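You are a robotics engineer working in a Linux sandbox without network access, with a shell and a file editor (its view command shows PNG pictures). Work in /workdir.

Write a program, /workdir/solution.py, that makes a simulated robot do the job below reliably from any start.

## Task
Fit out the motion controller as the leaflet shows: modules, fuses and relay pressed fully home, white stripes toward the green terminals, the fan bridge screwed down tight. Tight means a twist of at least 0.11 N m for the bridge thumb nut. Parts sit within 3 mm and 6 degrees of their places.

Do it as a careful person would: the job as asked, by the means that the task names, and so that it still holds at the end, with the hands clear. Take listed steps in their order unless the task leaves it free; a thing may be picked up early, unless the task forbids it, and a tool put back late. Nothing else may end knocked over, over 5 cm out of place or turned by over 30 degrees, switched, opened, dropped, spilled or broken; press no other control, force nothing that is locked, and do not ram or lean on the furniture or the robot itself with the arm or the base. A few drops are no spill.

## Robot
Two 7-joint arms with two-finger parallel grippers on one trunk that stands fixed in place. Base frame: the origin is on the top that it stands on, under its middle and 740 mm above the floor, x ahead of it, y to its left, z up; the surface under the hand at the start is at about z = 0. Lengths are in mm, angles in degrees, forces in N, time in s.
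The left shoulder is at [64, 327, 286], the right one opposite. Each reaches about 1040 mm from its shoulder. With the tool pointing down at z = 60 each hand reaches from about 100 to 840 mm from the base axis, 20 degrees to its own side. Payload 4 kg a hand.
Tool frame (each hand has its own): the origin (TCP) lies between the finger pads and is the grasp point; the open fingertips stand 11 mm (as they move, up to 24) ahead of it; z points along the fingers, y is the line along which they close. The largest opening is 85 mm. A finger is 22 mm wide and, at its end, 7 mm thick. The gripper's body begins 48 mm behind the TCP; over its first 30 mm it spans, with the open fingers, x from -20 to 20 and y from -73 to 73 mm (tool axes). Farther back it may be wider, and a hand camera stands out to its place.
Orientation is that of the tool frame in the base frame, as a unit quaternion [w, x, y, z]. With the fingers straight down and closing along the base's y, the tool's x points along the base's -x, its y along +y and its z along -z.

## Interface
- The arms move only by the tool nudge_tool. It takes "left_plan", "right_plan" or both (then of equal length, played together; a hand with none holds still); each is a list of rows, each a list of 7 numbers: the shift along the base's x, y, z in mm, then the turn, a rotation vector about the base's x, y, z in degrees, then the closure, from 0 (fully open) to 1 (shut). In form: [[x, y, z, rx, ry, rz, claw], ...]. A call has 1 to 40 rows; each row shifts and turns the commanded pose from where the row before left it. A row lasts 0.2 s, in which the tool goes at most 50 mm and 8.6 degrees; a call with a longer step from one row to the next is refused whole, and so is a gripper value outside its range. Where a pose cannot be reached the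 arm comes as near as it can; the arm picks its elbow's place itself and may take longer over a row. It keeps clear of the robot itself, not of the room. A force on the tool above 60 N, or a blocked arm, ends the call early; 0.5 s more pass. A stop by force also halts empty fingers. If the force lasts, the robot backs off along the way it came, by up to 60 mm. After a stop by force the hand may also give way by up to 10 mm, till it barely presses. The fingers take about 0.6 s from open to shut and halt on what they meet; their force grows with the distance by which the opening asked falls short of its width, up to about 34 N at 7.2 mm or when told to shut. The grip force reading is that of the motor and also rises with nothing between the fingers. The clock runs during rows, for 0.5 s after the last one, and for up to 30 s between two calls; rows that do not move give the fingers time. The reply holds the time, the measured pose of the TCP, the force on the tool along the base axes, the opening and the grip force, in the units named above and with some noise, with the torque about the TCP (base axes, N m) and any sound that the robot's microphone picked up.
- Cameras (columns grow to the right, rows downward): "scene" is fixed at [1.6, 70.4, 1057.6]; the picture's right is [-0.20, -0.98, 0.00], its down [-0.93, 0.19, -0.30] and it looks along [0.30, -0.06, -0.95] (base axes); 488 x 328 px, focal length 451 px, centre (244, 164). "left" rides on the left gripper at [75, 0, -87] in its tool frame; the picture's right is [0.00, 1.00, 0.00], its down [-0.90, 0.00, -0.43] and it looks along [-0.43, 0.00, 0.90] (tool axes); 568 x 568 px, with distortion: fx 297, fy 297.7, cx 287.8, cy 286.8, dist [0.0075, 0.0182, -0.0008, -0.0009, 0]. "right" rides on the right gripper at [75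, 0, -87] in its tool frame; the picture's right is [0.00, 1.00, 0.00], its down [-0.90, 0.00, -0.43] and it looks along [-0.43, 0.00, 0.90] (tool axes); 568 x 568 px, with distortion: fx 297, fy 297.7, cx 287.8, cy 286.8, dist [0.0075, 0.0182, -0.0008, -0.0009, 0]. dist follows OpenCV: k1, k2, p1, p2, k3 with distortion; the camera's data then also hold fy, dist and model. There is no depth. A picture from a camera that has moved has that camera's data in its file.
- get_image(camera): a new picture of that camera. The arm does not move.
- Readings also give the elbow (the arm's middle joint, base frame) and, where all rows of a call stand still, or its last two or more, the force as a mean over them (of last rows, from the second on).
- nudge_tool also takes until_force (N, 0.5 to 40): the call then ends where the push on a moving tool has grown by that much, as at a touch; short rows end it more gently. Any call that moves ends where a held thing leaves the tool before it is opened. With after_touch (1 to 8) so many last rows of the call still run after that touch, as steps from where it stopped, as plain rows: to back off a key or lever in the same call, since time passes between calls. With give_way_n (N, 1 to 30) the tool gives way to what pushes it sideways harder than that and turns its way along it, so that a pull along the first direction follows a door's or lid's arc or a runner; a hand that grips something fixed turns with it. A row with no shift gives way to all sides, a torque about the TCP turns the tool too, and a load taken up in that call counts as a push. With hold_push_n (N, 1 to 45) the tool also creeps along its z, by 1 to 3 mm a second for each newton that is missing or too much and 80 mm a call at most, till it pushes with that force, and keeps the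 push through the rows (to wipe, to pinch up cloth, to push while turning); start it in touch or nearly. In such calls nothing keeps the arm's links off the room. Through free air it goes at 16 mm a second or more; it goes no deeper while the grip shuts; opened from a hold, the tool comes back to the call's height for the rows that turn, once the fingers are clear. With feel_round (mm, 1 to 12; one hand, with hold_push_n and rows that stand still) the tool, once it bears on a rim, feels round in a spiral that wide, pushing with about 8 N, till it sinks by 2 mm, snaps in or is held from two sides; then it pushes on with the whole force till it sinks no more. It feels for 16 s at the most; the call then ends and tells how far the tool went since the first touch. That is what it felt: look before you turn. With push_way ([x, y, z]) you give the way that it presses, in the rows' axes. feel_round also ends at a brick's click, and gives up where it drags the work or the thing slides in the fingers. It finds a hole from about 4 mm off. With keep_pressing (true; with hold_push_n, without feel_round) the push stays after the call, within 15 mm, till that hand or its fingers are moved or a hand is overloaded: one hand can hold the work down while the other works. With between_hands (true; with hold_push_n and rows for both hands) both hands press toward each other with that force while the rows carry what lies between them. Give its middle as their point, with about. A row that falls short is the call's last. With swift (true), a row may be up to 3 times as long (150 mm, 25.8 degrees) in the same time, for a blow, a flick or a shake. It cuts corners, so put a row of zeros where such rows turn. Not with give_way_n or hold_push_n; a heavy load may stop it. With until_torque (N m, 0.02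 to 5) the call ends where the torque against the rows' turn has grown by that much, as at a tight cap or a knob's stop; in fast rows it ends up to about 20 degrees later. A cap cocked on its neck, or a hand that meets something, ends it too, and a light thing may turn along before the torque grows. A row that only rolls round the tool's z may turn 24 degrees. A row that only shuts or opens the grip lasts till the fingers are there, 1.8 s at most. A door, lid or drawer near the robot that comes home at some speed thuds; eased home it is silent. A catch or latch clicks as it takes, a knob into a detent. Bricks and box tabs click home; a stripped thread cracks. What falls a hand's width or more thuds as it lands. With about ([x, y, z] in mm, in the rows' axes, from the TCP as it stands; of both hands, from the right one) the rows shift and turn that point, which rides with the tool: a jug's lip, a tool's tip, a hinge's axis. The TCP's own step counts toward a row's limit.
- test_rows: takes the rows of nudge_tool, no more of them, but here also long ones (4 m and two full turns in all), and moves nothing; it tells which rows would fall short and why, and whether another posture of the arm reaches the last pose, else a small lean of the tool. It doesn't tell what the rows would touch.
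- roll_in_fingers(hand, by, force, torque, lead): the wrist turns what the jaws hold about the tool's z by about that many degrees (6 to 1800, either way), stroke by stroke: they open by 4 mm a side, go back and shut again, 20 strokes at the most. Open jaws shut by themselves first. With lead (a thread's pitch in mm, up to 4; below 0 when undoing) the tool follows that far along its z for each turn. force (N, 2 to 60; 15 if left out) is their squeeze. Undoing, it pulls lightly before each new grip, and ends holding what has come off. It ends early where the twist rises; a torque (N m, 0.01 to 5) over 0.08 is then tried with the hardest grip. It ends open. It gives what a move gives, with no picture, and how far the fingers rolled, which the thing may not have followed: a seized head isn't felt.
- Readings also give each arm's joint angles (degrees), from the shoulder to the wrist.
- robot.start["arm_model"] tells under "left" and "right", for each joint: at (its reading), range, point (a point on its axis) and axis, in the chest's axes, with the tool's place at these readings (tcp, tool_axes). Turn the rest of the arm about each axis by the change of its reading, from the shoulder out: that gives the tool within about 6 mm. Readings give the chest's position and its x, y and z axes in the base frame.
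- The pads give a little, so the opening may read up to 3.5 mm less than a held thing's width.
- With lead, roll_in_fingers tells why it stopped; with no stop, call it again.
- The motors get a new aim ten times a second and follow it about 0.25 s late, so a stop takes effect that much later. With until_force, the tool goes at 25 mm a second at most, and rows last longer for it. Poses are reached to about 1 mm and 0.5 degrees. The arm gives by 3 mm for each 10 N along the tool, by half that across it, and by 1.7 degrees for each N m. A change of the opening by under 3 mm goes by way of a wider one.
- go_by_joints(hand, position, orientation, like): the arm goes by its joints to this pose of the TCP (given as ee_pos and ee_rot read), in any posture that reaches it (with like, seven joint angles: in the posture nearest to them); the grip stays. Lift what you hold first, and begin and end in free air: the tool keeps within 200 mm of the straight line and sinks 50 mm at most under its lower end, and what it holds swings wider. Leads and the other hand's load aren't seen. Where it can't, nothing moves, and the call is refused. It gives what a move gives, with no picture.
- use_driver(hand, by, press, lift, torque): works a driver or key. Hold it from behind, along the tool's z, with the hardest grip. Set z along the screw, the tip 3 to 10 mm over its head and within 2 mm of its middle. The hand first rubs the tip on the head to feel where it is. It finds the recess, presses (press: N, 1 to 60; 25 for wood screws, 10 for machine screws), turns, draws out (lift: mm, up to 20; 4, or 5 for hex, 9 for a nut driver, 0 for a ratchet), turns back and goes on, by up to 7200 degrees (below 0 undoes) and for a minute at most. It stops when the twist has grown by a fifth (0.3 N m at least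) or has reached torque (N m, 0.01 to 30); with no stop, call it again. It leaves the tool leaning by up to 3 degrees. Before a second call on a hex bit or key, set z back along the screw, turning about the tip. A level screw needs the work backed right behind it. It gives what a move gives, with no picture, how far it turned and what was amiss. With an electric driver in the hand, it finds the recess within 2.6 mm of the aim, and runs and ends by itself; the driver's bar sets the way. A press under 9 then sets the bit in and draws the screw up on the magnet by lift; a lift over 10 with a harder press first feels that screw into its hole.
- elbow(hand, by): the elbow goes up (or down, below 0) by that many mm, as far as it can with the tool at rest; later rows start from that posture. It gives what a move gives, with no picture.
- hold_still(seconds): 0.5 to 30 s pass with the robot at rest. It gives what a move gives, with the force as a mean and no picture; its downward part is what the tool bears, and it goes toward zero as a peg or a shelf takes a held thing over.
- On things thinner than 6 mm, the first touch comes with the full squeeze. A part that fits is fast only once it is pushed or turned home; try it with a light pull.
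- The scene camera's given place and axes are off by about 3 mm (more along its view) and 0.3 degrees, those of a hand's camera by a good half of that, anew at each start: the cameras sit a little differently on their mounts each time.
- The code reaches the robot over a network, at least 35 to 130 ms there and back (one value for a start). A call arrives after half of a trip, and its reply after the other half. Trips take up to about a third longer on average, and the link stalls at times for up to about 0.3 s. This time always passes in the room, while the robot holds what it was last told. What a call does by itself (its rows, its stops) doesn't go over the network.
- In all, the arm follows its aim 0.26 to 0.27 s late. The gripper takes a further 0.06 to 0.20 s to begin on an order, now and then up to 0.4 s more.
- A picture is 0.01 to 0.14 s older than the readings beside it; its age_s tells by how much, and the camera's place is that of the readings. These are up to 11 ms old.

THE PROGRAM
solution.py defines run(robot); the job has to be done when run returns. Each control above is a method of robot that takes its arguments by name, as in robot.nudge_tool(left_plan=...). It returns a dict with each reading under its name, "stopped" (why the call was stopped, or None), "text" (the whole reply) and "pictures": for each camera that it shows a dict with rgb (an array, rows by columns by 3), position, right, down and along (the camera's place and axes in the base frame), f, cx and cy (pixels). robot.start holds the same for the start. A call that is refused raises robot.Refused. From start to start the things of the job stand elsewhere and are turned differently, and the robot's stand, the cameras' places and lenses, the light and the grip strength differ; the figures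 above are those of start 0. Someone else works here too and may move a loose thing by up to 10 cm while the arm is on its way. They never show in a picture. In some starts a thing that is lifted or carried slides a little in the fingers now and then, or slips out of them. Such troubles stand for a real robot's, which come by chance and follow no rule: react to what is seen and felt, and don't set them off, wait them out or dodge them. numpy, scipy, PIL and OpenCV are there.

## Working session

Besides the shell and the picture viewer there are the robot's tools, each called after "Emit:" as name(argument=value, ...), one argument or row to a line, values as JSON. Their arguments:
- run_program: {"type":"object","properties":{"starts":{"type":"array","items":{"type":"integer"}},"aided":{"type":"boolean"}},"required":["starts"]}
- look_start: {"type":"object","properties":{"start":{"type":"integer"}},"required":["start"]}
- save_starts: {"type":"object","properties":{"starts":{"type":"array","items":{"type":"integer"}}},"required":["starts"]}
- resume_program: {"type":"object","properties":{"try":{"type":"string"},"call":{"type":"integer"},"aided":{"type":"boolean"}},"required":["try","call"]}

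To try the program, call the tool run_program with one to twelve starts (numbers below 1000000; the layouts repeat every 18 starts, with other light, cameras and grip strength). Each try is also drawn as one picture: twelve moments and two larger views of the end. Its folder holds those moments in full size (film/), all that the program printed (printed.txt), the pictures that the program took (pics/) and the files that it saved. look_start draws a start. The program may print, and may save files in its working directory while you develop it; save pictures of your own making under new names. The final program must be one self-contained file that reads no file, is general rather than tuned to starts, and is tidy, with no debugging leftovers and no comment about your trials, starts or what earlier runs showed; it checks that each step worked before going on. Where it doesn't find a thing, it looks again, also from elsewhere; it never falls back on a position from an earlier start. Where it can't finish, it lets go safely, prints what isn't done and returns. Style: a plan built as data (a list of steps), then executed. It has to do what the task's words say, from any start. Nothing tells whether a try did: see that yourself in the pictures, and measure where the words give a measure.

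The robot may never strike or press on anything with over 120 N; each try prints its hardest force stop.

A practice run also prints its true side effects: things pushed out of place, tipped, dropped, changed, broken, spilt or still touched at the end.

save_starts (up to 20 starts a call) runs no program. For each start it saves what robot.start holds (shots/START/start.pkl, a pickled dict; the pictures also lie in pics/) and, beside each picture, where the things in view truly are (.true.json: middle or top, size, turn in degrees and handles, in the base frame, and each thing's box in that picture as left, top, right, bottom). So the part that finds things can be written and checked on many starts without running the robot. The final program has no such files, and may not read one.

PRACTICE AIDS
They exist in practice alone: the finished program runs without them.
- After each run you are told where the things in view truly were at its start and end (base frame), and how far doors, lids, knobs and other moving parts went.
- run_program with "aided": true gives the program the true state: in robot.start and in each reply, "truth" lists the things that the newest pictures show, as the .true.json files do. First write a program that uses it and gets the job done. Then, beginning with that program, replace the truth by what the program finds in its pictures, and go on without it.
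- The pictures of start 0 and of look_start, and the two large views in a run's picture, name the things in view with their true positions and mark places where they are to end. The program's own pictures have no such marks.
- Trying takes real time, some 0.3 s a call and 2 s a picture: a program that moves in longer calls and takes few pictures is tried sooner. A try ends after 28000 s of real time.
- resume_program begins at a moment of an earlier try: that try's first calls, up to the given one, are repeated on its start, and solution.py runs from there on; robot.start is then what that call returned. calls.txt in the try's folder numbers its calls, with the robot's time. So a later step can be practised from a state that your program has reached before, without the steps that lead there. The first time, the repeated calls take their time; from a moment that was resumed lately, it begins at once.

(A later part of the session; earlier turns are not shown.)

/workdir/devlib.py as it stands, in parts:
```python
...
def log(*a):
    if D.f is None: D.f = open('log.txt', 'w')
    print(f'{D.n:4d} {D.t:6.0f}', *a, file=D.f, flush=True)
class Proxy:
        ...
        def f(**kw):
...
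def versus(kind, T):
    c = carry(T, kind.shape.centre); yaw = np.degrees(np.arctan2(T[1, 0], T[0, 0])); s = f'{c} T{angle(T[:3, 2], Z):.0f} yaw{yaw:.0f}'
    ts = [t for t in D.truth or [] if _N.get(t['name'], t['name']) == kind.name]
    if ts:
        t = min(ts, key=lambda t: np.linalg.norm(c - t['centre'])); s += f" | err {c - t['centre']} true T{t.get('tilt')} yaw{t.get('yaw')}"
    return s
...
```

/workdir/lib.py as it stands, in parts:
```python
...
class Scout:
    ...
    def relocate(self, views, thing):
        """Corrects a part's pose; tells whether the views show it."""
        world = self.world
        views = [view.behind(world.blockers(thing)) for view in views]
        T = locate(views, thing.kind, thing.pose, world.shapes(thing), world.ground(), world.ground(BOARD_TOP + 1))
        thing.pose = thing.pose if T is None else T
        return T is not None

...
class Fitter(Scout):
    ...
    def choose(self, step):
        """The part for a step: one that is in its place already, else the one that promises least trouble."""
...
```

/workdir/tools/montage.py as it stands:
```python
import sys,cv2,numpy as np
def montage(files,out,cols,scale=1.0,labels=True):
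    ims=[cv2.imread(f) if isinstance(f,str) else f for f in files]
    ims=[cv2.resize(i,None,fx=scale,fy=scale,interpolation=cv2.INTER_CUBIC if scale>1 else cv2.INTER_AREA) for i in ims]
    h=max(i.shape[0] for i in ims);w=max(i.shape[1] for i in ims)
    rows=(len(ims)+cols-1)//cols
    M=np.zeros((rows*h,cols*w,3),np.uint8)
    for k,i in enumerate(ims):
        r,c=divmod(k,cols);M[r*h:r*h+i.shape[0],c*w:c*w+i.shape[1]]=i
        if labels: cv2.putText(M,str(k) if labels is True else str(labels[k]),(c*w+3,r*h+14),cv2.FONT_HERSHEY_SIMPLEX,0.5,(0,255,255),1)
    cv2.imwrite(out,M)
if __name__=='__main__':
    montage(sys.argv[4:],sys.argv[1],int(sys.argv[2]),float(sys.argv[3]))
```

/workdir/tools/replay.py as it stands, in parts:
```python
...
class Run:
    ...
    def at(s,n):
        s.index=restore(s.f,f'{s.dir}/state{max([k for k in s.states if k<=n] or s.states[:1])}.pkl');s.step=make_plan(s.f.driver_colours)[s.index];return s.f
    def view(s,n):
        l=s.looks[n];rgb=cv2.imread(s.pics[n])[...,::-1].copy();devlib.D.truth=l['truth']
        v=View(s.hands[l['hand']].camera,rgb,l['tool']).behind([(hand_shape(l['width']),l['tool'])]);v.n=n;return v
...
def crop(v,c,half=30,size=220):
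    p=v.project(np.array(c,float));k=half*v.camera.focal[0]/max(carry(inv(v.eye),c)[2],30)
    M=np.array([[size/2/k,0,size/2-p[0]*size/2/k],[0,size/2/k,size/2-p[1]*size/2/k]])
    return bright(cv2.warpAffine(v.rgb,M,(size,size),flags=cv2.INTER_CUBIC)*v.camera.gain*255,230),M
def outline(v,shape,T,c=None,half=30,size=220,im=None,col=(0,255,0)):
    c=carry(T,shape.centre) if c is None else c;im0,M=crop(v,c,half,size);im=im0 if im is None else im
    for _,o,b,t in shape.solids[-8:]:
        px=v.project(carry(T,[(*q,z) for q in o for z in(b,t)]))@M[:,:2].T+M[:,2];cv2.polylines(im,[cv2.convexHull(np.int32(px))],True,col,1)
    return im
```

Emit:
run_program(
  starts=[25,23,34,29,33,22,19,20,21,30,27,35],
  aided=true,
)

```text
start 25: the program ran to its end; ended at 1968 s after 896 calls; force stops 0; side effects: none; picture: runs/017_start25/film.png
truly, at the start (base frame, mm): motion controller middle [288.0, 0.0, 29.0], turned -90.0 degrees; brass spacer middle [432.0, -272.0, 15.0], turned -92.0 degrees; fan bridge middle [298.0, -328.0, 14.0], turned 115.0 degrees; red driver module middle [404.0, 53.0, 11.0], turned -123.0 degrees; purple driver module middle [117.0, 94.0, 11.0], turned 157.0 degrees; red driver module middle [345.0, 150.0, 19.0], turned 73.0 degrees; purple driver module middle [418.0, 259.0, 11.0], turned 69.0 degrees; purple driver module middle [206.0, 368.0, 11.0], turned 73.0 degrees; blue fuse middle [185.0, -111.0, 3.0], turned -55.0 degrees; yellow fuse middle [142.0, 21.0, 3.0], turned 148.0 degrees; relay middle [388.0, 95.0, 15.0], turned -12.0 degrees; processor module middle [144.0, 214.0, 10.0], turned 63.0 degrees; radio module middle [414.0, 146.0, 10.0], turned -36.0 degrees; bridge thumb nut middle [158.0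, 96.0, 8.0], turned -6.0 degrees; bridge thumb nut middle [399.0, -22.0, 8.0], turned 176.0 degrees; controller leaflet middle [558.0, -71.0, 133.0], turned -88.0 degrees
truly, at the end (base frame, mm): motion controller middle [288.0, 1.0, 29.0], turned -90.0 degrees; brass spacer middle [317.0, -92.0, 27.0], turned -66.0 degrees; fan bridge middle [316.0, 0.0, 49.0], turned -90.0 degrees; purple driver module middle [316.0, 33.0, 25.0], turned -90.0 degrees; red driver module middle [315.0, 65.0, 25.0], turned -90.0 degrees; purple driver module middle [316.0, -31.0, 25.0], turned -89.0 degrees; blue fuse middle [273.0, 78.0, 24.0], turned 90.0 degrees; yellow fuse middle [241.0, 79.0, 25.0], turned -90.0 degrees; relay middle [256.0, 37.0, 30.0], turned -89.0 degrees; processor module middle [256.0, -14.0, 24.0], turned -90.0 degrees; radio module middle [257.0, -66.0, 24.0], turned -89.0 degrees; bridge thumb nut middle [317.0, -91.0, 54.0], turned -22.0 degrees; bridge thumb nut middle [315.0, 93.0, 54.0], turned -177.0 degrees; wiring chart middle [457.0, 880.0, 133.0], turned -90.0 degrees
Fitted: red driver (axis 1 socket)
Fitted: purple driver (axis 2 socket)
Fitted: red driver (axis 3 socket)
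Fitted: purple driver (axis 4 socket)
Fitted: purple driver (axis 5 socket)
Fitted: blue fuse (15 A socket)
Fitted: yellow fuse (20 A socket)
Fitted: relay (relay socket)
Fitted: radio (radio socket)
Fitted: processor (processor socket)
Fitted: spacer (first stud)
Fitted: spacer (second stud)
fan bridge (both studs): the board is not where it was
Fitted: fan bridge (both studs)
Fitted: thumb nut (first stud)
Fitted: thumb nut (second stud)
The controller is fitted out.

start 23: the program ran to its end; ended at 1926 s after 888 calls; force stops 0; side effects: none; picture: runs/017_start23/film.png
truly, at the start (base frame, mm): motion controller middle [288.0, 0.0, 29.0], turned -90.0 degrees; brass spacer middle [392.0, -42.0, 15.0], turned 27.0 degrees; brass spacer middle [428.0, -36.0, 15.0], turned 4.0 degrees; fan bridge middle [263.0, -377.0, 13.0], turned 167.0 degrees; red driver module middle [269.0, 362.0, 11.0], turned 147.0 degrees; purple driver module middle [355.0, 170.0, 19.0], turned 99.0 degrees; red driver module middle [420.0, 160.0, 11.0], turned -128.0 degrees; purple driver module middle [392.0, 70.0, 11.0], turned -41.0 degrees; purple driver module middle [418.0, 225.0, 11.0], turned -64.0 degrees; blue fuse middle [360.0, 327.0, 11.0], turned 93.0 degrees; yellow fuse middle [129.0, 205.0, 3.0], turned -64.0 degrees; relay middle [184.0, 121.0, 15.0], turned -139.0 degrees; processor module middle [353.0, 229.0, 19.0], turned 68.0 degrees; radio module middle [182.0, -12.0, 10.0], turned -133.0 degrees; bridge thumb nut middle [103.0, -180.0, 8.0], turned 161.0 degrees; bridge thumb nut middle [157.0, 53.0, 8.0], turned -33.0 degrees
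truly, at the end (base frame, mm): motion controller middle [289.0, -1.0, 29.0], turned -90.0 degrees; brass spacer middle [317.0, -92.0, 27.0], turned -70.0 degrees; fan bridge middle [317.0, -1.0, 49.0], turned -90.0 degrees; red driver module middle [317.0, 63.0, 25.0], turned -90.0 degrees; purple driver module middle [317.0, -33.0, 25.0], turned -90.0 degrees; relay middle [257.0, 35.0, 30.0], turned -90.0 degrees; processor module middle [257.0, -15.0, 24.0], turned -90.0 degrees; radio module middle [257.0, -67.0, 24.0], turned -90.0 degrees; bridge thumb nut middle [317.0, -93.0, 54.0], turned 157.0 degrees; bridge thumb nut middle [317.0, 91.0, 54.0], turned -111.0 degrees; fan parts board middle [286.0, -245.0, 10.0], turned -73.0 degrees; module board middle [288.0, 240.0, 8.0], turned -90.0 degrees
Fitted: red driver (axis 1 socket)
Fitted: purple driver (axis 2 socket)
Fitted: red driver (axis 3 socket)
Fitted: purple driver (axis 4 socket)
Fitted: purple driver (axis 5 socket)
Fitted: blue fuse (15 A socket)
Fitted: yellow fuse (20 A socket)
Fitted: relay (relay socket)
Fitted: radio (radio socket)
Fitted: processor (processor socket)
Fitted: spacer (first stud)
Fitted: spacer (second stud)
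fan bridge (both studs): it is not to be seen
fan bridge (both studs): it slipped out of the fingers
Fitted: fan bridge (both studs)
Fitted: thumb nut (first stud)
Fitted: thumb nut (second stud)
The controller is fitted out.

start 34: the program ran to its end; ended at 3209 s after 1826 calls; force stops 0; side effects: none; picture: runs/017_start34/film.png
truly, at the start (base frame, mm): motion controller middle [230.0, 97.0, 29.0], turned -148.0 degrees; brass spacer middle [391.0, -117.0, 23.0], turned -33.0 degrees; brass spacer middle [378.0, -6.0, 15.0], turned -99.0 degrees; fan bridge middle [328.0, -250.0, 8.0], turned -5.0 degrees; red driver module middle [266.0, 460.0, 11.0], turned 123.0 degrees; purple driver module middle [250.0, 401.0, 19.0], turned -5.0 degrees; red driver module middle [422.0, 152.0, 11.0], turned 120.0 degrees; purple driver module middle [353.0, 424.0, 19.0], turned 79.0 degrees; purple driver module middle [337.0, 499.0, 11.0], turned -93.0 degrees; blue fuse middle [377.0, 74.0, 3.0], turned 77.0 degrees; yellow fuse middle [300.0, 486.0, 3.0], turned 79.0 degrees; relay middle [150.0, 405.0, 12.0], turned -7.0 degrees; processor module middle [408.0, 256.0, 10.0], turned -80.0 degrees; radio module middle [412.0, 388.0, 10.0], turned -41.0 degrees; bridge thumb nut middle [153.0, -173.0, 8.0], turned -84.0 degrees; bridge thumb nut middle [106.0, -86.0, 8.0], turned -11.0 degrees
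truly, at the end (base frame, mm): motion controller middle [227.0, 98.0, 29.0], turned -147.0 degrees; brass spacer middle [164.0, 24.0, 27.0], turned -72.0 degrees; fan bridge middle [242.0, 74.0, 50.0], turned 33.0 degrees; purple driver module middle [188.0, 39.0, 25.0], turned -147.0 degrees; red driver module middle [296.0, 108.0, 25.0], turned -147.0 degrees; relay middle [239.0, 144.0, 30.0], turned -147.0 degrees; processor module middle [198.0, 117.0, 24.0], turned -148.0 degrees; radio module middle [154.0, 89.0, 24.0], turned -147.0 degrees; bridge thumb nut middle [395.0, -315.0, 8.0], turned -33.0 degrees; bridge thumb nut middle [282.0, -312.0, 8.0], turned 42.0 degrees; fan parts board middle [298.0, -125.0, 10.0], turned -90.0 degrees
Fitted: red driver (axis 1 socket)
Fitted: purple driver (axis 2 socket)
Fitted: red driver (axis 3 socket)
Fitted: purple driver (axis 4 socket)
Fitted: purple driver (axis 5 socket)
Fitted: blue fuse (15 A socket)
Fitted: yellow fuse (20 A socket)
Fitted: relay (relay socket)
Fitted: radio (radio socket)
processor (processor socket): it is not where it was
processor (processor socket): it is not where it was
processor (processor socket): it is not where it was
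processor (processor socket): it is not where it was
processor (processor socket): it is not seen to be home
Fitted: processor (processor socket)
Fitted: spacer (first stud)
Fitted: spacer (second stud)
fan bridge (both studs): the board is not where it was
fan bridge (both studs): the arm found no way there
fan bridge (both studs): stopped in row 32 (right hand): the arm was blocked (hand on the other arm); the commanded pose is now the measured one
fan bridge (both studs): the arm found no way there
Fitted: fan bridge (both studs)
thumb nut (first stud): the fingers shut to 0 mm, which doesn't fit the part
dev time limit

start 29: the program ran to its end; ended at 2053 s after 971 calls; force stops 0; side effects: none; picture: runs/017_start29/film.png
truly, at the start (base frame, mm): motion controller middle [298.0, -15.0, 29.0], turned -95.0 degrees; brass spacer middle [391.0, -150.0, 23.0], turned 86.0 degrees; brass spacer middle [321.0, -209.0, 23.0], turned -101.0 degrees; fan bridge middle [308.0, -352.0, 13.0], turned -116.0 degrees; red driver module middle [351.0, 383.0, 11.0], turned 1.0 degrees; purple driver module middle [200.0, 353.0, 11.0], turned 164.0 degrees; red driver module middle [152.0, -154.0, 11.0], turned 15.0 degrees; purple driver module middle [356.0, 312.0, 19.0], turned 134.0 degrees; purple driver module middle [158.0, 47.0, 11.0], turned -142.0 degrees; blue fuse middle [379.0, 257.0, 10.0], turned 103.0 degrees; yellow fuse middle [364.0, 151.0, 11.0], turned -52.0 degrees; relay middle [257.0, 149.0, 23.0], turned -128.0 degrees; processor module middle [404.0, 353.0, 10.0], turned 15.0 degrees; radio module middle [245.0, 386.0, 10.0], turned 134.0 degrees; bridge thumb nut middle [406.0, 11.0, 8.0], turned 122.0 degrees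; bridge thumb nut middle [407.0, -46.0, 8.0], turned -171.0 degrees
truly, at the end (base frame, mm): motion controller middle [292.0, -17.0, 29.0], turned -96.0 degrees; brass spacer middle [330.0, 71.0, 27.0], turned 40.0 degrees; brass spacer middle [309.0, -112.0, 27.0], turned -105.0 degrees; fan bridge middle [319.0, -20.0, 49.0], turned -96.0 degrees; purple driver module middle [312.0, -84.0, 25.0], turned -96.0 degrees; red driver module middle [327.0, 43.0, 25.0], turned -96.0 degrees; purple driver module middle [316.0, -52.0, 25.0], turned -96.0 degrees; blue fuse middle [286.0, 62.0, 24.0], turned 84.0 degrees; yellow fuse middle [255.0, 65.0, 24.0], turned -96.0 degrees; relay middle [263.0, 22.0, 30.0], turned -97.0 degrees; processor module middle [258.0, -27.0, 24.0], turned -97.0 degrees; radio module middle [253.0, -79.0, 24.0], turned -97.0 degrees; bridge thumb nut middle [330.0, 71.0, 54.0], turned 120.0 degrees; bridge thumb nut middle [309.0, -112.0, 54.0], turned 177.0 degrees; module board middle [288.0, 240.0, 8.0], turned -90.0 degrees
Fitted: red driver (axis 1 socket)
Fitted: purple driver (axis 2 socket)
red driver (axis 3 socket): it is not where it was
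Fitted: red driver (axis 3 socket)
Fitted: purple driver (axis 4 socket)
Fitted: purple driver (axis 5 socket)
Fitted: blue fuse (15 A socket)
yellow fuse (20 A socket): it slipped out of the fingers
Fitted: yellow fuse (20 A socket)
Fitted: relay (relay socket)
Fitted: radio (radio socket)
Fitted: processor (processor socket)
spacer (first stud): it is not seen to be home
Fitted: spacer (first stud)
Fitted: spacer (second stud)
fan bridge (both studs): it did not slide down
fan bridge (both studs): the board is not where it was
Fitted: fan bridge (both studs)
Fitted: thumb nut (first stud)
Fitted: thumb nut (second stud)
The controller is fitted out.

start 33: the simulator could not run this start; take another

start 22: the program ran to its end; ended at 1753 s after 791 calls; force stops 0; side effects: none; picture: runs/017_start22/film.png
truly, at the start (base frame, mm): motion controller middle [338.0, -250.0, 29.0], turned -90.0 degrees; brass spacer middle [455.0, -150.0, 15.0], turned 65.0 degrees; brass spacer middle [244.0, -355.0, 15.0], turned 19.0 degrees; fan bridge middle [420.0, -560.0, 19.0], turned -22.0 degrees; red driver module middle [454.0, -8.0, 11.0], turned -133.0 degrees; purple driver module middle [382.0, 117.0, 11.0], turned 137.0 degrees; red driver module middle [234.0, -4.0, 11.0], turned -180.0 degrees; purple driver module middle [478.0, -225.0, 11.0], turned 20.0 degrees; purple driver module middle [392.0, -27.0, 19.0], turned 151.0 degrees; blue fuse middle [424.0, -104.0, 11.0], turned -97.0 degrees; yellow fuse middle [266.0, 124.0, 3.0], turned 100.0 degrees; relay middle [207.0, 102.0, 15.0], turned 43.0 degrees; processor module middle [176.0, 46.0, 10.0], turned 68.0 degrees; radio module middle [213.0, -98.0, 10.0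], turned 71.0 degrees; bridge thumb nut middle [312.0, -459.0, 16.0], turned 122.0 degrees; bridge thumb nut middle [438.0, -280.0, 8.0], turned 83.0 degrees
truly, at the end (base frame, mm): motion controller middle [337.0, -249.0, 29.0], turned -91.0 degrees; brass spacer middle [367.0, -158.0, 27.0], turned 81.0 degrees; brass spacer middle [363.0, -342.0, 27.0], turned -84.0 degrees; fan bridge middle [365.0, -250.0, 49.0], turned -91.0 degrees; red driver module middle [366.0, -186.0, 25.0], turned -91.0 degrees; purple driver module middle [364.0, -314.0, 25.0], turned -91.0 degrees; red driver module middle [365.0, -250.0, 25.0], turned -91.0 degrees; purple driver module middle [366.0, -218.0, 25.0], turned -92.0 degrees; purple driver module middle [365.0, -282.0, 25.0], turned -91.0 degrees; blue fuse middle [324.0, -171.0, 24.0], turned 89.0 degrees; yellow fuse middle [292.0, -171.0, 24.0], turned -91.0 degrees; relay middle [305.0, -213.0, 30.0], turned -91.0 degrees; processor module middle [305.0, -263.0, 24.0], turned -92.0 degrees; radio module middle [304.0, -315.0, 24.0], turned -91.0 degrees; bridge thumb nut middle [363.0, -342.0, 54.0], turned 95.0 degrees; bridge thumb nut middle [367.0, -158.0, 54.0], turned 94.0 degrees
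Fitted: red driver (axis 1 socket)
Fitted: purple driver (axis 2 socket)
Fitted: red driver (axis 3 socket)
Fitted: purple driver (axis 4 socket)
Fitted: purple driver (axis 5 socket)
Fitted: blue fuse (15 A socket)
Fitted: yellow fuse (20 A socket)
Fitted: relay (relay socket)
Fitted: radio (radio socket)
Fitted: processor (processor socket)
Fitted: spacer (first stud)
Fitted: spacer (second stud)
fan bridge (both studs): the board is not where it was
Fitted: fan bridge (both studs)
Fitted: thumb nut (first stud)
Fitted: thumb nut (second stud)
The controller is fitted out.

start 19: the program ran to its end; ended at 2140 s after 1009 calls; force stops 0; side effects: none; picture: runs/017_start19/film.png
truly, at the start (base frame, mm): motion controller middle [376.0, -154.0, 29.0], turned -110.0 degrees; brass spacer middle [225.0, -285.0, 15.0], turned 42.0 degrees; brass spacer middle [231.0, -167.0, 15.0], turned -16.0 degrees; fan bridge middle [434.0, -469.0, 15.0], turned 43.0 degrees; red driver module middle [471.0, 52.0, 11.0], turned 63.0 degrees; purple driver module middle [271.0, 248.0, 10.0], turned -164.0 degrees; red driver module middle [167.0, -155.0, 11.0], turned -28.0 degrees; purple driver module middle [217.0, -40.0, 11.0], turned 135.0 degrees; purple driver module middle [221.0, 111.0, 11.0], turned 143.0 degrees; blue fuse middle [310.0, 152.0, 11.0], turned -73.0 degrees; yellow fuse middle [446.0, 6.0, 3.0], turned -147.0 degrees; relay middle [222.0, -101.0, 15.0], turned -150.0 degrees; processor module middle [408.0, 206.0, 13.0], turned 134.0 degrees; radio module middle [227.0, 175.0, 10.0], turned 168.0 degrees; bridge thumb nut middle [194.0, -403.0, 8.0], turned 25.0 degrees; bridge thumb nut middle [182.0, -227.0, 8.0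], turned 18.0 degrees
truly, at the end (base frame, mm): motion controller middle [374.0, -154.0, 29.0], turned -110.0 degrees; brass spacer middle [368.0, -250.0, 27.0], turned 33.0 degrees; fan bridge middle [400.0, -164.0, 49.0], turned 70.0 degrees; red driver module middle [422.0, -104.0, 25.0], turned -110.0 degrees; purple driver module middle [378.0, -224.0, 25.0], turned -111.0 degrees; red driver module middle [400.0, -164.0, 25.0], turned -110.0 degrees; purple driver module middle [411.0, -134.0, 25.0], turned -110.0 degrees; purple driver module middle [389.0, -194.0, 25.0], turned -110.0 degrees; blue fuse middle [388.0, -76.0, 24.0], turned 70.0 degrees; yellow fuse middle [358.0, -65.0, 24.0], turned -110.0 degrees; relay middle [356.0, -109.0, 30.0], turned -110.0 degrees; processor module middle [339.0, -156.0, 24.0], turned -111.0 degrees; radio module middle [321.0, -205.0, 24.0], turned -111.0 degrees; bridge thumb nut middle [368.0, -250.0, 54.0], turned 3.0 degrees; bridge thumb nut middle [432.0, -78.0, 54.0], turned 50.0 degrees; fan parts board middle [348.0, -375.0, 10.0], turned -90.0 degrees
Fitted: red driver (axis 1 socket)
Fitted: purple driver (axis 2 socket)
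Fitted: red driver (axis 3 socket)
Fitted: purple driver (axis 4 socket)
Fitted: purple driver (axis 5 socket)
blue fuse (15 A socket): stopped in row 1 (right hand): the arm was blocked (forearm on the robot's body); the commanded pose is now the measured one
blue fuse (15 A socket): stopped in row 1 (right hand): the arm was blocked (arm near the robot's body); the commanded pose is now the measured one
blue fuse (15 A socket): stopped in row 1 (right hand): the arm was blocked (arm near the robot's body); the commanded pose is now the measured one
blue fuse (15 A socket): stopped in row 1 (right hand): the arm was blocked (arm near the robot's body); the commanded pose is now the measured one
Fitted: blue fuse (15 A socket)
yellow fuse (20 A socket): it did not snap into its socket
Fitted: yellow fuse (20 A socket)
Fitted: relay (relay socket)
Fitted: radio (radio socket)
Fitted: processor (processor socket)
Fitted: spacer (first stud)
Fitted: spacer (second stud)
Fitted: fan bridge (both studs)
Fitted: thumb nut (first stud)
Fitted: thumb nut (second stud)
The controller is fitted out.

start 20: the program ran to its end; ended at 2444 s after 1127 calls; force stops 0; side effects: none; picture: runs/017_start20/film.png
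truly, at the start (base frame, mm): motion controller middle [338.0, -150.0, 29.0], turned -90.0 degrees; brass spacer middle [527.0, -393.0, 15.0], turned -109.0 degrees; fan bridge middle [387.0, -466.0, 18.0], turned 74.0 degrees; red driver module middle [289.0, 203.0, 11.0], turned 111.0 degrees; purple driver module middle [190.0, -232.0, 11.0], turned 124.0 degrees; red driver module middle [462.0, -242.0, 11.0], turned -113.0 degrees; purple driver module middle [245.0, -83.0, 11.0], turned -105.0 degrees; purple driver module middle [320.0, 50.0, 19.0], turned -22.0 degrees; blue fuse middle [434.0, -88.0, 3.0], turned -52.0 degrees; yellow fuse middle [224.0, 2.0, 3.0], turned -162.0 degrees; relay middle [475.0, 118.0, 12.0], turned 96.0 degrees; processor module middle [195.0, 128.0, 10.0], turned -143.0 degrees; radio module middle [227.0, -165.0, 10.0], turned 15.0 degrees; bridge thumb nut middle [205.0, -312.0, 8.0], turned 140.0 degrees; bridge thumb nut middle [284.0, -526.0, 8.0], turned 172.0 degrees; module board middle [338.0, 90.0, 8.0], turned -90.0 degrees
truly, at the end (base frame, mm): motion controller middle [339.0, -150.0, 29.0], turned -91.0 degrees; brass spacer middle [369.0, -58.0, 27.0], turned -144.0 degrees; brass spacer middle [366.0, -242.0, 27.0], turned -85.0 degrees; fan bridge middle [367.0, -150.0, 49.0], turned 89.0 degrees; red driver module middle [367.0, -150.0, 25.0], turned -90.0 degrees; purple driver module middle [367.0, -214.0, 25.0], turned -90.0 degrees; red driver module middle [368.0, -86.0, 25.0], turned -91.0 degrees; purple driver module middle [368.0, -118.0, 25.0], turned -90.0 degrees; purple driver module middle [367.0, -182.0, 25.0], turned -91.0 degrees; blue fuse middle [326.0, -71.0, 24.0], turned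 -91.0 degrees; yellow fuse middle [294.0, -72.0, 24.0], turned 89.0 degrees; relay middle [307.0, -114.0, 30.0], turned -90.0 degrees; processor module middle [307.0, -164.0, 24.0], turned -91.0 degrees; radio module middle [307.0, -216.0, 24.0], turned -91.0 degrees; bridge thumb nut middle [366.0, -242.0, 54.0], turned -81.0 degrees; bridge thumb nut middle [368.0, -58.0, 54.0], turned -170.0 degrees
Fitted: red driver (axis 1 socket)
Fitted: purple driver (axis 2 socket)
Fitted: red driver (axis 3 socket)
Fitted: purple driver (axis 4 socket)
purple driver (axis 5 socket): it is not seen to be home
Fitted: purple driver (axis 5 socket)
Fitted: blue fuse (15 A socket)
yellow fuse (20 A socket): the fingers met something
yellow fuse (20 A socket): the fingers met something
yellow fuse (20 A socket): the fingers met something
Fitted: yellow fuse (20 A socket)
relay (relay socket): the fingers met something
relay (relay socket): the fingers met something
Fitted: relay (relay socket)
Fitted: radio (radio socket)
Fitted: processor (processor socket)
Fitted: spacer (first stud)
Fitted: spacer (second stud)
fan bridge (both studs): the board is not where it was
Fitted: fan bridge (both studs)
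Fitted: thumb nut (first stud)
Fitted: thumb nut (second stud)
The controller is fitted out.

start 21: the program ran to its end; ended at 2956 s after 1541 calls; force stops 0; side effects: none; picture: runs/017_start21/film.png
truly, at the start (base frame, mm): motion controller middle [350.0, -154.0, 29.0], turned -94.0 degrees; brass spacer middle [414.0, -305.0, 23.0], turned 110.0 degrees; fan bridge middle [375.0, -502.0, 14.0], turned 90.0 degrees; red driver module middle [218.0, 157.0, 11.0], turned 30.0 degrees; purple driver module middle [197.0, -216.0, 11.0], turned 108.0 degrees; red driver module middle [487.0, 57.0, 11.0], turned 49.0 degrees; purple driver module middle [468.0, -138.0, 11.0], turned 64.0 degrees; purple driver module middle [355.0, 46.0, 19.0], turned -89.0 degrees; blue fuse middle [459.0, -23.0, 3.0], turned 156.0 degrees; yellow fuse middle [282.0, 254.0, 3.0], turned -101.0 degrees; relay middle [398.0, -38.0, 15.0], turned 82.0 degrees; processor module middle [221.0, 65.0, 13.0], turned 142.0 degrees; radio module middle [319.0, 241.0, 10.0], turned -92.0 degrees; bridge thumb nut middle [295.0, -532.0, 8.0], turned 123.0 degrees; bridge thumb nut middle [179.0, -269.0, 8.0], turned -35.0 degrees; controller leaflet middle [620.0, -111.0, 133.0], turned -86.0 degrees
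truly, at the end (base frame, mm): motion controller middle [350.0, -154.0, 29.0], turned -94.0 degrees; brass spacer middle [235.0, -46.0, 15.0], turned -125.0 degrees; fan bridge middle [375.0, -502.0, 14.0], turned 90.0 degrees; red driver module middle [382.0, -92.0, 25.0], turned -94.0 degrees; purple driver module middle [380.0, -124.0, 25.0], turned -94.0 degrees; red driver module middle [378.0, -156.0, 25.0], turned -94.0 degrees; purple driver module middle [374.0, -220.0, 25.0], turned -94.0 degrees; purple driver module middle [376.0, -188.0, 25.0], turned -94.0 degrees; blue fuse middle [341.0, -75.0, 24.0], turned -94.0 degrees; yellow fuse middle [309.0, -73.0, 24.0], turned -94.0 degrees; relay middle [321.0, -116.0, 30.0], turned -94.0 degrees; processor module middle [294.0, 291.0, 10.0], turned -30.0 degrees; radio module middle [314.0, -218.0, 24.0], turned -94.0 degrees; bridge thumb nut middle [295.0, -532.0, 8.0], turned 123.0 degrees; bridge thumb nut middle [179.0, -269.0, 8.0], turned -35.0 degrees; wiring chart middle [507.0, 730.0, 133.0], turned -90.0 degrees
Fitted: red driver (axis 1 socket)
purple driver (axis 2 socket): it slipped out of the fingers
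purple driver (axis 2 socket): it slipped out of the fingers
Fitted: purple driver (axis 2 socket)
red driver (axis 3 socket): the arm found no way there
red driver (axis 3 socket): the arm found no way there
red driver (axis 3 socket): the arm found no way there
red driver (axis 3 socket): the arm found no way there
red driver (axis 3 socket): the arm found no way there
red driver (axis 3 socket): the arm found no way there
red driver (axis 3 socket): the arm found no way there
Fitted: red driver (axis 3 socket)
Fitted: purple driver (axis 4 socket)
purple driver (axis 5 socket): it slipped out of the fingers
Fitted: purple driver (axis 5 socket)
Fitted: blue fuse (15 A socket)
Fitted: yellow fuse (20 A socket)
relay (relay socket): the arm found no way there
Fitted: relay (relay socket)
Fitted: radio (radio socket)
processor (processor socket): it slipped out of the fingers
Not done: processor (processor socket), spacer (first stud), spacer (second stud), fan bridge (both studs), thumb nut (first stud), thumb nut (second stud)

start 30: the program ran to its end; ended at 2237 s after 1244 calls; force stops 0; side effects: none; picture: runs/017_start30/film.png
truly, at the start (base frame, mm): motion controller middle [338.0, -100.0, 29.0], turned -90.0 degrees; brass spacer middle [209.0, -373.0, 15.0], turned 130.0 degrees; brass spacer middle [218.0, -184.0, 15.0], turned -16.0 degrees; fan bridge middle [391.0, -469.0, 13.0], turned 146.0 degrees; red driver module middle [435.0, 11.0, 11.0], turned -148.0 degrees; purple driver module middle [308.0, 285.0, 11.0], turned -9.0 degrees; red driver module middle [193.0, -30.0, 11.0], turned 121.0 degrees; purple driver module middle [435.0, -93.0, 11.0], turned 148.0 degrees; purple driver module middle [212.0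, 68.0, 10.0], turned -41.0 degrees; blue fuse middle [376.0, 231.0, 11.0], turned 80.0 degrees; yellow fuse middle [268.0, 257.0, 3.0], turned 117.0 degrees; relay middle [202.0, 142.0, 12.0], turned -165.0 degrees; processor module middle [357.0, 160.0, 18.0], turned 166.0 degrees; radio module middle [289.0, 45.0, 18.0], turned 164.0 degrees; bridge thumb nut middle [263.0, -421.0, 16.0], turned -1.0 degrees; bridge thumb nut middle [407.0, -317.0, 16.0], turned -153.0 degrees
truly, at the end (base frame, mm): motion controller middle [337.0, -100.0, 29.0], turned -89.0 degrees; brass spacer middle [366.0, -192.0, 27.0], turned 142.0 degrees; brass spacer middle [364.0, -7.0, 27.0], turned -84.0 degrees; fan bridge middle [365.0, -100.0, 50.0], turned -89.0 degrees; red driver module middle [365.0, -35.0, 25.0], turned -90.0 degrees; purple driver module middle [366.0, -131.0, 25.0], turned -89.0 degrees; red driver module middle [365.0, -99.0, 25.0], turned -89.0 degrees; purple driver module middle [365.0, -67.0, 25.0], turned -90.0 degrees; purple driver module middle [366.0, -163.0, 25.0], turned -89.0 degrees; blue fuse middle [322.0, -22.0, 24.0], turned 91.0 degrees; yellow fuse middle [290.0, -23.0, 24.0], turned -89.0 degrees; relay middle [305.0, -64.0, 30.0], turned -90.0 degrees; processor module middle [305.0, -114.0, 24.0], turned -89.0 degrees; radio module middle [306.0, -166.0, 24.0], turned -90.0 degrees; bridge thumb nut middle [280.0, -536.0, 11.0], turned -61.0 degrees; bridge thumb nut middle [417.0, -543.0, 11.0], turned 90.0 degrees
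Fitted: red driver (axis 1 socket)
Fitted: purple driver (axis 2 socket)
Fitted: red driver (axis 3 socket)
Fitted: purple driver (axis 4 socket)
Fitted: purple driver (axis 5 socket)
Fitted: blue fuse (15 A socket)
Fitted: yellow fuse (20 A socket)
Fitted: relay (relay socket)
Fitted: radio (radio socket)
Fitted: processor (processor socket)
Fitted: spacer (first stud)
Fitted: spacer (second stud)
fan bridge (both studs): the board is not where it was
fan bridge (both studs): it is not seen to be home
Fitted: fan bridge (both studs)
Not done: thumb nut (first stud), thumb nut (second stud)

start 27: the program ran to its end; ended at 1959 s after 911 calls; force stops 0; side effects: none; picture: runs/017_start27/film.png
truly, at the start (base frame, mm): motion controller middle [370.0, -185.0, 29.0], turned -180.0 degrees; brass spacer middle [227.0, -228.0, 15.0], turned -146.0 degrees; brass spacer middle [236.0, -174.0, 15.0], turned 39.0 degrees; fan bridge middle [353.0, -467.0, 15.0], turned 94.0 degrees; red driver module middle [458.0, 65.0, 11.0], turned 69.0 degrees; purple driver module middle [209.0, -96.0, 11.0], turned -59.0 degrees; red driver module middle [461.0, 1.0, 11.0], turned -62.0 degrees; purple driver module middle [258.0, 258.0, 8.0], turned 110.0 degrees; purple driver module middle [250.0, 148.0, 19.0], turned 153.0 degrees; blue fuse middle [475.0, 165.0, 3.0], turned -9.0 degrees; yellow fuse middle [413.0, -31.0, 3.0], turned -139.0 degrees; relay middle [371.0, 142.0, 24.0], turned 94.0 degrees; processor module middle [198.0, 105.0, 10.0], turned -51.0 degrees; radio module middle [280.0, 223.0, 10.0], turned 91.0 degrees; bridge thumb nut middle [449.0, -437.0, 16.0], turned 95.0 degrees; module board middle [338.0, 90.0,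 8.0], turned -90.0 degrees
truly, at the end (base frame, mm): motion controller middle [367.0, -185.0, 29.0], turned 179.0 degrees; brass spacer middle [275.0, -212.0, 27.0], turned -154.0 degrees; brass spacer middle [459.0, -215.0, 27.0], turned 33.0 degrees; fan bridge middle [367.0, -213.0, 49.0], turned 179.0 degrees; red driver module middle [367.0, -213.0, 25.0], turned 179.0 degrees; purple driver module middle [399.0, -214.0, 25.0], turned 179.0 degrees; red driver module middle [430.0, -215.0, 25.0], turned 179.0 degrees; purple driver module middle [303.0, -212.0, 25.0], turned 179.0 degrees; purple driver module middle [335.0, -212.0, 25.0], turned 179.0 degrees; blue fuse middle [446.0, -173.0, 24.0], turned -1.0 degrees; yellow fuse middle [446.0, -141.0, 24.0], turned 179.0 degrees; relay middle [404.0, -153.0, 30.0], turned 179.0 degrees; processor module middle [354.0, -153.0, 24.0], turned 179.0 degrees; radio module middle [302.0, -152.0, 24.0], turned 179.0 degrees; bridge thumb nut middle [275.0, -212.0, 54.0], turned 177.0 degrees; bridge thumb nut middle [459.0, -215.0, 54.0], turned 60.0 degrees
Fitted: red driver (axis 1 socket)
Fitted: purple driver (axis 2 socket)
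Fitted: red driver (axis 3 socket)
Fitted: purple driver (axis 4 socket)
Fitted: purple driver (axis 5 socket)
Fitted: blue fuse (15 A socket)
Fitted: yellow fuse (20 A socket)
Fitted: relay (relay socket)
Fitted: radio (radio socket)
Fitted: processor (processor socket)
Fitted: spacer (first stud)
Fitted: spacer (second stud)
Fitted: fan bridge (both studs)
thumb nut (first stud): the board is not where it was
Fitted: thumb nut (first stud)
Fitted: thumb nut (second stud)
The controller is fitted out.

start 35: the program ran to its end; ended at 2237 s after 1088 calls; force stops 0; side effects: none; picture: runs/017_start35/film.png
truly, at the start (base frame, mm): motion controller middle [342.0, -47.0, 29.0], turned -89.0 degrees; brass spacer middle [470.0, -206.0, 15.0], turned -42.0 degrees; brass spacer middle [450.0, -149.0, 15.0], turned -65.0 degrees; fan bridge middle [411.0, -371.0, 18.0], turned -144.0 degrees; red driver module middle [181.0, 201.0, 11.0], turned 48.0 degrees; purple driver module middle [248.0, 343.0, 11.0], turned 15.0 degrees; red driver module middle [454.0, -20.0, 11.0], turned 177.0 degrees; purple driver module middle [393.0, 314.0, 8.0], turned 81.0 degrees; purple driver module middle [460.0, -67.0, 11.0], turned -178.0 degrees; blue fuse middle [463.0, 182.0, 3.0], turned 155.0 degrees; yellow fuse middle [421.0, 216.0, 11.0], turned 120.0 degrees; relay middle [333.0, 366.0, 15.0], turned -89.0 degrees; processor module middle [220.0, 43.0, 10.0], turned 97.0 degrees; radio module middle [238.0, -20.0, 10.0], turned -15.0 degrees; bridge thumb nut middle [435.0, -195.0, 16.0], turned 25.0 degrees; bridge thumb nut middle [200.0, -155.0, 8.0], turned -105.0 degrees
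truly, at the end (base frame, mm): motion controller middle [342.0, -48.0, 29.0], turned -90.0 degrees; brass spacer middle [369.0, 44.0, 27.0], turned -68.0 degrees; fan bridge middle [369.0, -48.0, 49.0], turned -90.0 degrees; red driver module middle [370.0, -47.0, 25.0], turned -90.0 degrees; purple driver module middle [370.0, -79.0, 25.0], turned -90.0 degrees; red driver module middle [369.0, 16.0, 25.0], turned -90.0 degrees; purple driver module middle [370.0, -111.0, 25.0], turned -90.0 degrees; purple driver module middle [370.0, -15.0, 25.0], turned -89.0 degrees; blue fuse middle [327.0, 31.0, 24.0], turned -90.0 degrees; yellow fuse middle [295.0, 31.0, 24.0], turned -90.0 degrees; relay middle [309.0, -12.0, 30.0], turned -90.0 degrees; processor module middle [310.0, -62.0, 24.0], turned -90.0 degrees; radio module middle [310.0, -114.0, 24.0], turned -90.0 degrees; bridge thumb nut middle [369.0, 45.0, 54.0], turned 27.0 degrees; bridge thumb nut middle [370.0, -139.0, 54.0], turned -139.0 degrees; wiring chart middle [507.0, 830.0, 133.0], turned -90.0 degrees
Fitted: red driver (axis 1 socket)
Fitted: purple driver (axis 2 socket)
Fitted: red driver (axis 3 socket)
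Fitted: purple driver (axis 4 socket)
purple driver (axis 5 socket): it slipped out of the fingers
Fitted: purple driver (axis 5 socket)
blue fuse (15 A socket): it did not snap into its socket
blue fuse (15 A socket): stopped in row 2 (right hand): the arm was blocked (arm near the robot's body); the commanded pose is now the measured one
Fitted: blue fuse (15 A socket)
yellow fuse (20 A socket): the fingers met something
yellow fuse (20 A socket): the fingers met something
yellow fuse (20 A socket): the fingers met something
yellow fuse (20 A socket): the fingers met something
Fitted: yellow fuse (20 A socket)
relay (relay socket): it slipped out of the fingers
Fitted: relay (relay socket)
Fitted: radio (radio socket)
Fitted: processor (processor socket)
spacer (first stud): it is not seen to be home
Fitted: spacer (first stud)
Fitted: spacer (second stud)
Fitted: fan bridge (both studs)
Fitted: thumb nut (first stud)
Fitted: thumb nut (second stud)
The controller is fitted out.
```

```bash
cd /workdir; cat > tools/brief.sh <<'E'
#!/bin/bash
# brief.sh run from to
awk -v a=${2:-0} -v b=${3:-99999} '$1>=a && $1<=b' /workdir/runs/$1/log.txt | grep -vE '^ *[0-9]+ +[0-9]+ +(\. |glide True|swing  )' | cut -c1-${W:-210}
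E
chmod +x tools/brief.sh; tools/brief.sh 017_start30 | awk '/===== fan bridge/{p=1} p' | head -70
```

```text
 672   1188 ===== fan bridge (both studs) 235 MB real 2959 cpu 273
 684   1203 locate fan bridge q1.8 a0.00 [ 390.5 -468.    11.3] T4 yaw146 | err [-0.5  1.  -1.7] true T5 yaw146.0 4s
 684   1203 leg right last c9+1 tilts 4,0 w36-43 o48.6 grasp [-0.  -0.  28.1] 0s
 688   1214 seen fan bridge [-0.2 -1.4 -0.  -0.   0.   0. ] q1.7 a0.00
 698   1229 in hand [-0.1 -0.   1.9 -0.1  0.6  0.2] [366.1 -98.8  74.3] T1 yaw-90 | err [ 1.1  0.2 -3.7] true T1 yaw-90.0
 698   1229 seen controller [ 0.4 -0.3 -0.   0.  -0.  -0.1] q1.5 a0.00
 704   1242 release [369.4  22.8 -36.4]
 706   1245 FAIL in advance : the board is not where it was
 796   1410 survey 60s ['red', 'purple', 'red', 'purple', 'purple'] [('controller', [339.0, -100.0]), ('module tray', [341.0, 140.0]), ('fan bridge', [393.0, -470.0]), ('fan tray', [363.0, -350.0]), ('thumb nut
 796   1410 ===== fan bridge (both studs) 235 MB real 3442 cpu 343
 811   1452 locate fan bridge q1.7 a0.00 [ 391.  -468.    11.7] T4 yaw146 | err [-0.   0.  -1.3] true T5 yaw146.0 6s
 811   1452 leg right last c9+1 tilts 4,0 w36-43 o48.6 grasp [-0.  -0.  28.1] 0s
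 813   1464 seen fan bridge [-0.4 -0.4 -0.  -0.  -0.   0.1] q1.7 a0.00
 823   1479 in hand [-0.4 -0.1  2.1  0.   0.4 -0. ] [ 367.8 -100.1   75.6] T0 yaw-89 | err [ 0.8 -0.1 -3.4] true T0 yaw-89.0
 823   1479 seen controller [-1.4  0.  -0.   0.  -0.  -0.2] q1.5 a0.00
 825   1484 lowered [0.7 0.9 0.7]
 825   1484 release [ 0.7 -0.6  2.6]
 829   1488 seen controller [ 0.6 -0.  -0.   0.  -0.  -0.1] q1.9 a0.00
 829   1488 seen fan bridge [ 0.8 -0.5 -3.2 -0.1  0.   0. ] q1.0 a0.00
 829   1488 FAIL in advance : it is not seen to be home
 829   1488 ===== fan bridge (both studs) 235 MB real 3575 cpu 356
 841   1503 locate fan bridge q0.7 a0.88 [ 365.2 -100.1   48.2] T0 yaw-89 | err [ 0.2 -0.1 -1.8] true T0 yaw-89.0 3s
 841   1503 ===== thumb nut (first stud) 235 MB real 3606 cpu 362
 853   1519 locate thumb nut q2.0 a0.00 [ 405.4 -316.3   16.1] T179 yaw-102 | err [-1.6  0.7  0.1] true T0 yaw-153.0 4s
 853   1519 leg right to [ 424.9 -540.    10.5] c114+5 tilts 60,30 w16-23 o29.0 grasp [ 0.  16.5 -8.5] 10s
 857   1539 seen thumb nut [ 1.   0.8  0.   0.   0.  -0.1] q1.9 a0.00
 867   1556 release [ 0.1 -0.2 -0.5]
 869   1558 ===== thumb nut (first stud) 235 MB real 3712 cpu 380
 882   1575 locate thumb nut q1.9 a0.00 [ 263.7 -420.9   16.1] T179 yaw56 | err [0.7 0.1 0.1] true T0 yaw-1.0 4s
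 882   1575 leg right to [ 288.9 -533.    10.5] c136+5 tilts 40,50 w16-23 o29.0 grasp [  0.   15.3 -10.2] 7s
 884   1594 seen thumb nut [-0.6  1.   0.  -0.  -0.  -0. ] q1.4 a0.00
 894   1611 release [ 0.4 -0.4  0.9]
 896   1614 ===== thumb nut (first stud) 235 MB real 3809 cpu 394
 909   1628 locate thumb nut q2.0 a0.00 [ 417.3 -537.6   10.5] T90 yaw88 | err [ 0.3  0.4 -0.5] true T90 yaw90.0 3s
 909   1628 leg right to [ 417.  -538.3    1.2] c56+14 tilts 30,48 w16-23 o29.0 grasp [ -0.  -16.4  20.9] 4s
 911   1642 seen thumb nut [-1.3 -0.5  0.   0.  -0.   0.8] q1.7 a0.00
 921   1660 release [-0.9  0.5 -0.8]
 923   1662 ===== thumb nut (first stud) 235 MB real 3902 cpu 405
 936   1676 locate thumb nut q1.9 a0.00 [ 416.6 -535.2    8.1] T179 yaw-179 | err [-1.4  0.8  0.1] true T0 yaw30.0 4s
 936   1676 leg right to [ 424.9 -540.    10.5] c110+4 tilts 59,30 w16-23 o29.0 grasp [ 0.  18.  -5.9] 9s
 938   1696 seen thumb nut [ 1.1 -1.5  0.   0.   0.   0.1] q1.8 a0.00
 948   1713 release [-0.9 -0.1  1.7]
 950   1716 ===== thumb nut (first stud) 235 MB real 4002 cpu 421
 963   1732 locate thumb nut q2.1 a0.00 [ 415.2 -538.2   10.5] T90 yaw90 | err [-0.8 -1.2 -0.5] true T90 yaw90.0 3s
 963   1732 leg right to [ 417.  -540.     0.1] c52+13 tilts 30,60 w16-23 o29.0 grasp [ 0.  18.2 21.9] 4s
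 967   1745 seen thumb nut [-1.1  1.2  0.  -0.  -0.   1.3] q1.8 a0.00
 977   1762 release [-0.  -0.9 -0.4]
 979   1765 ===== thumb nut (first stud) 235 MB real 4096 cpu 431
 992   1781 locate thumb nut q1.8 a0.00 [ 415.9 -539.7    8.1] T179 yaw-165 | err [-1.1  0.3  0.1] true T0 yaw15.0 3s
 992   1781 leg right to [ 410.1 -544.    10.5] c105+9 tilts 59,30 w16-23 o29.0 grasp [ 0.  18.  -5.9] 8s
 996   1796 seen thumb nut [ 1.5 -0.8  0.  -0.   0.   0. ] q1.8 a0.00
1006   1813 release [-0.8 -0.2  0.4]
1008   1815 ===== thumb nut (first stud) 235 MB real 4195 cpu 445
1021   1832 locate thumb nut q2.2 a0.00 [ 417.9 -541.7   10.5] T90 yaw-58 | err [-0.1  1.3 -0.5] true T90 yaw-60.0 2s
1021   1832 leg right to [ 417.  -540.     0.1] c55+7 tilts 30,60 w16-23 o29.0 grasp [ 0.  18.2 21.9] 4s
1025   1843 seen thumb nut [ 1.2 -0.2  0.   0.   0.   1. ] q2.0 a0.00
1035   1859 release [-0.1  0.2 -0.5]
1037   1863 ===== thumb nut (first stud) 235 MB real 4281 cpu 455
1050   1879 locate thumb nut q1.6 a0.00 [ 416.8 -538.3    8.1] T179 yaw-61 | err [-0.2  0.7  0.1] true T0 yaw-13.0 2s
1050   1879 leg right to [ 423.9 -536.    10.5] c109+8 tilts 60,30 w16-23 o29.0 grasp [ 0.  16.5 -8.5] 11s
1054   1897 seen thumb nut [ 0.6 -1.7  0.   0.   0.  -0.1] q1.9 a0.00
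1064   1916 release [ 0.8  0.1 -1. ]
1066   1918 ===== thumb nut (first stud) 235 MB real 4382 cpu 471
1079   1931 locate thumb nut q2.1 a0.00 [ 417.  -537.1   10.5] T90 yaw121 | err [ 0.   0.9 -0.5] true T90 yaw120.0 3s
1079   1931 leg right to [ 417.  -540.     0.1] c52+5 tilts 30,60 w16-23 o29.0 grasp [ 0.  18.2 21.9] 4s
1083   1947 seen thumb nut [-1.  -1.3  0.   0.  -0.  -0.1] q1.8 a0.00
1093   1967 release [ 0.8  0.1 -0.5]
1095   1970 ===== thumb nut (first stud) 235 MB real 4473 cpu 481
1108   1985 locate thumb nut q1.8 a0.00 [ 417.  -537.7    8.1] T179 yaw-145 | err [-1.   1.3  0.1] true T0 yaw-32.0 2s
1108   1985 leg right to [ 423.9 -536.    10.5] c108+7 tilts 59,30 w16-23 o29.0 grasp [ 0.  16.5 -8.5] 9s
```

```bash
cd /workdir && for d in runs/017_*; do echo "$d $(stat -c '%y' $d/start.pkl 2>/dev/null| cut -c12-19) -> $(stat -c '%y' $d/log.txt 2>/dev/null | cut -c12-19) film $(stat -c '%y' $d/film.png 2>/dev/null | cut -c12-19) $(grep '=====' $d/log.txt | tail -1 | grep -o 'real.*') pics $(ls $d/pics | wc -l)"; done; ls -la runs/017_start33; tail -5 runs/017_start33/log.txt | cut -c1-250
```

```text
runs/017_start19 03:26:51 -> 04:52:09 film 00:00:00 real 4533 cpu 413 pics 352
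runs/017_start20 03:27:38 -> 04:59:45 film 00:00:00 real 4950 cpu 451 pics 394
runs/017_start21 03:26:51 -> 05:16:12 film 00:00:00 real 6404 cpu 1171 pics 476
runs/017_start22 03:27:13 -> 04:40:50 film 00:00:00 real 3793 cpu 322 pics 292
runs/017_start23 03:27:35 -> 04:46:18 film 00:00:00 real 4074 cpu 377 pics 326
runs/017_start25 03:27:38 -> 04:46:09 film 00:00:00 real 4126 cpu 376 pics 328
runs/017_start27 03:27:14 -> 04:48:47 film 00:00:00 real 4237 cpu 357 pics 324
runs/017_start29 03:27:36 -> 04:53:21 film 00:00:00 real 4524 cpu 405 pics 364
runs/017_start30 03:27:12 -> 04:49:54 film 00:00:00 real 4851 cpu 528 pics 418
runs/017_start33 03:27:11 -> 06:58:00 film  real 715 cpu 82 pics 52
runs/017_start34 03:26:51 -> 05:22:31 film 00:00:00 real 6940 cpu 928 pics 700
runs/017_start35 03:26:51 -> 04:58:15 film 00:00:00 real 4876 cpu 461 pics 402
total 248
drwxr-xr-x  4 agent agent   4096 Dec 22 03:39 .
drwxr-xr-x 61 agent agent   4096 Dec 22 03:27 ..
drwxr-xr-x  2 agent agent   4096 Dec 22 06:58 .link
-rw-r--r--  1 agent agent   7061 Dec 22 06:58 log.txt
-rw-r--r--  1 agent agent  55913 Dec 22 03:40 looks.pkl
drwxr-xr-x  2 agent agent   4096 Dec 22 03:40 pics
-rw-r--r--  1 agent agent      0 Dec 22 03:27 printed.txt
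-rw-r--r--  1 agent agent 113886 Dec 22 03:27 solution.py
-rw-r--r--  1 agent agent   6531 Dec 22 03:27 start.pkl
-rw-r--r--  1 agent agent  48603 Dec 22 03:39 state88.pkl
  98    205    . nudge l  [ 465.3 -130.3   85.4] F [-0.7 -1.4  0.6] w 85.5  
  99    206    . go_by l  [ 464.7 -131.4   85.7] F [-1.  -0.4 -0.1] w 85.5  1s
  99    206 glide True False [0.2 0.3] [ 48.9  52.7   0.8  64.8  -0.9  62.4 -17.9]
 100    206 locate red driver q2.3 a0.00 [ 452.  -203.8   11.1] T0 yaw136 | err [0.  0.2 0.1] true T0 yaw136.0 3s
 100    206 leg left to [396. 195.   0.] c2+1 tilts 0,0 w1-18 o23.4 grasp [ 0.   0.  24.9] 10103s
```

```bash
cd /workdir && cat > tmp/t44.py <<'E'
import sys;sys.path.insert(0,'/workdir/tools')
from replay import *
ims=[]
for a in sys.argv[1:]:
    name,n=a.split(':');n=int(n);r=Run('017_start'+name if len(name)<3 else name);f=r.at(n-1)
    views=r.views(0,n)[-3:] if 0 else [r.view(k) for k in sorted(r.looks) if k<=n][-3:] if 0 else [r.view(k) for k in [k for k in sorted(r.looks) if k<=n][-3:]]
    t=f.choose(r.step);ok=f.relocate(views,t);print(a,ok,versus(t.kind,t.pose),views[0].camera.blur)
    for v in views: ims+=[crop(v,t.centre,t.kind.shape.radius*1.4,200)[0],outline(v,t.kind.shape,t.pose,half=t.kind.shape.radius*1.4,size=200)]
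montage(ims,'tmp/m.png',6,1)
E
OMP_NUM_THREADS=1 python tmp/t44.py 30:853 30:936 30:992 30:909
```

```text
30:853 True [ 405.42 -316.33   16.08] T179 yaw-102 | err [-1.58  0.67  0.08] true T0 yaw-153.0 0.7
30:936 True [ 416.56 -535.23    8.08] T179 yaw-179 | err [-1.44  0.77  0.08] true T0 yaw30.0 0.7
30:992 True [ 415.94 -539.69    8.08] T179 yaw-165 | err [-1.06  0.31  0.08] true T0 yaw15.0 0.7
30:909 True [ 417.27 -537.59   10.5 ] T90 yaw88 | err [ 0.27  0.41 -0.5 ] true T90 yaw90.0 0.7
```

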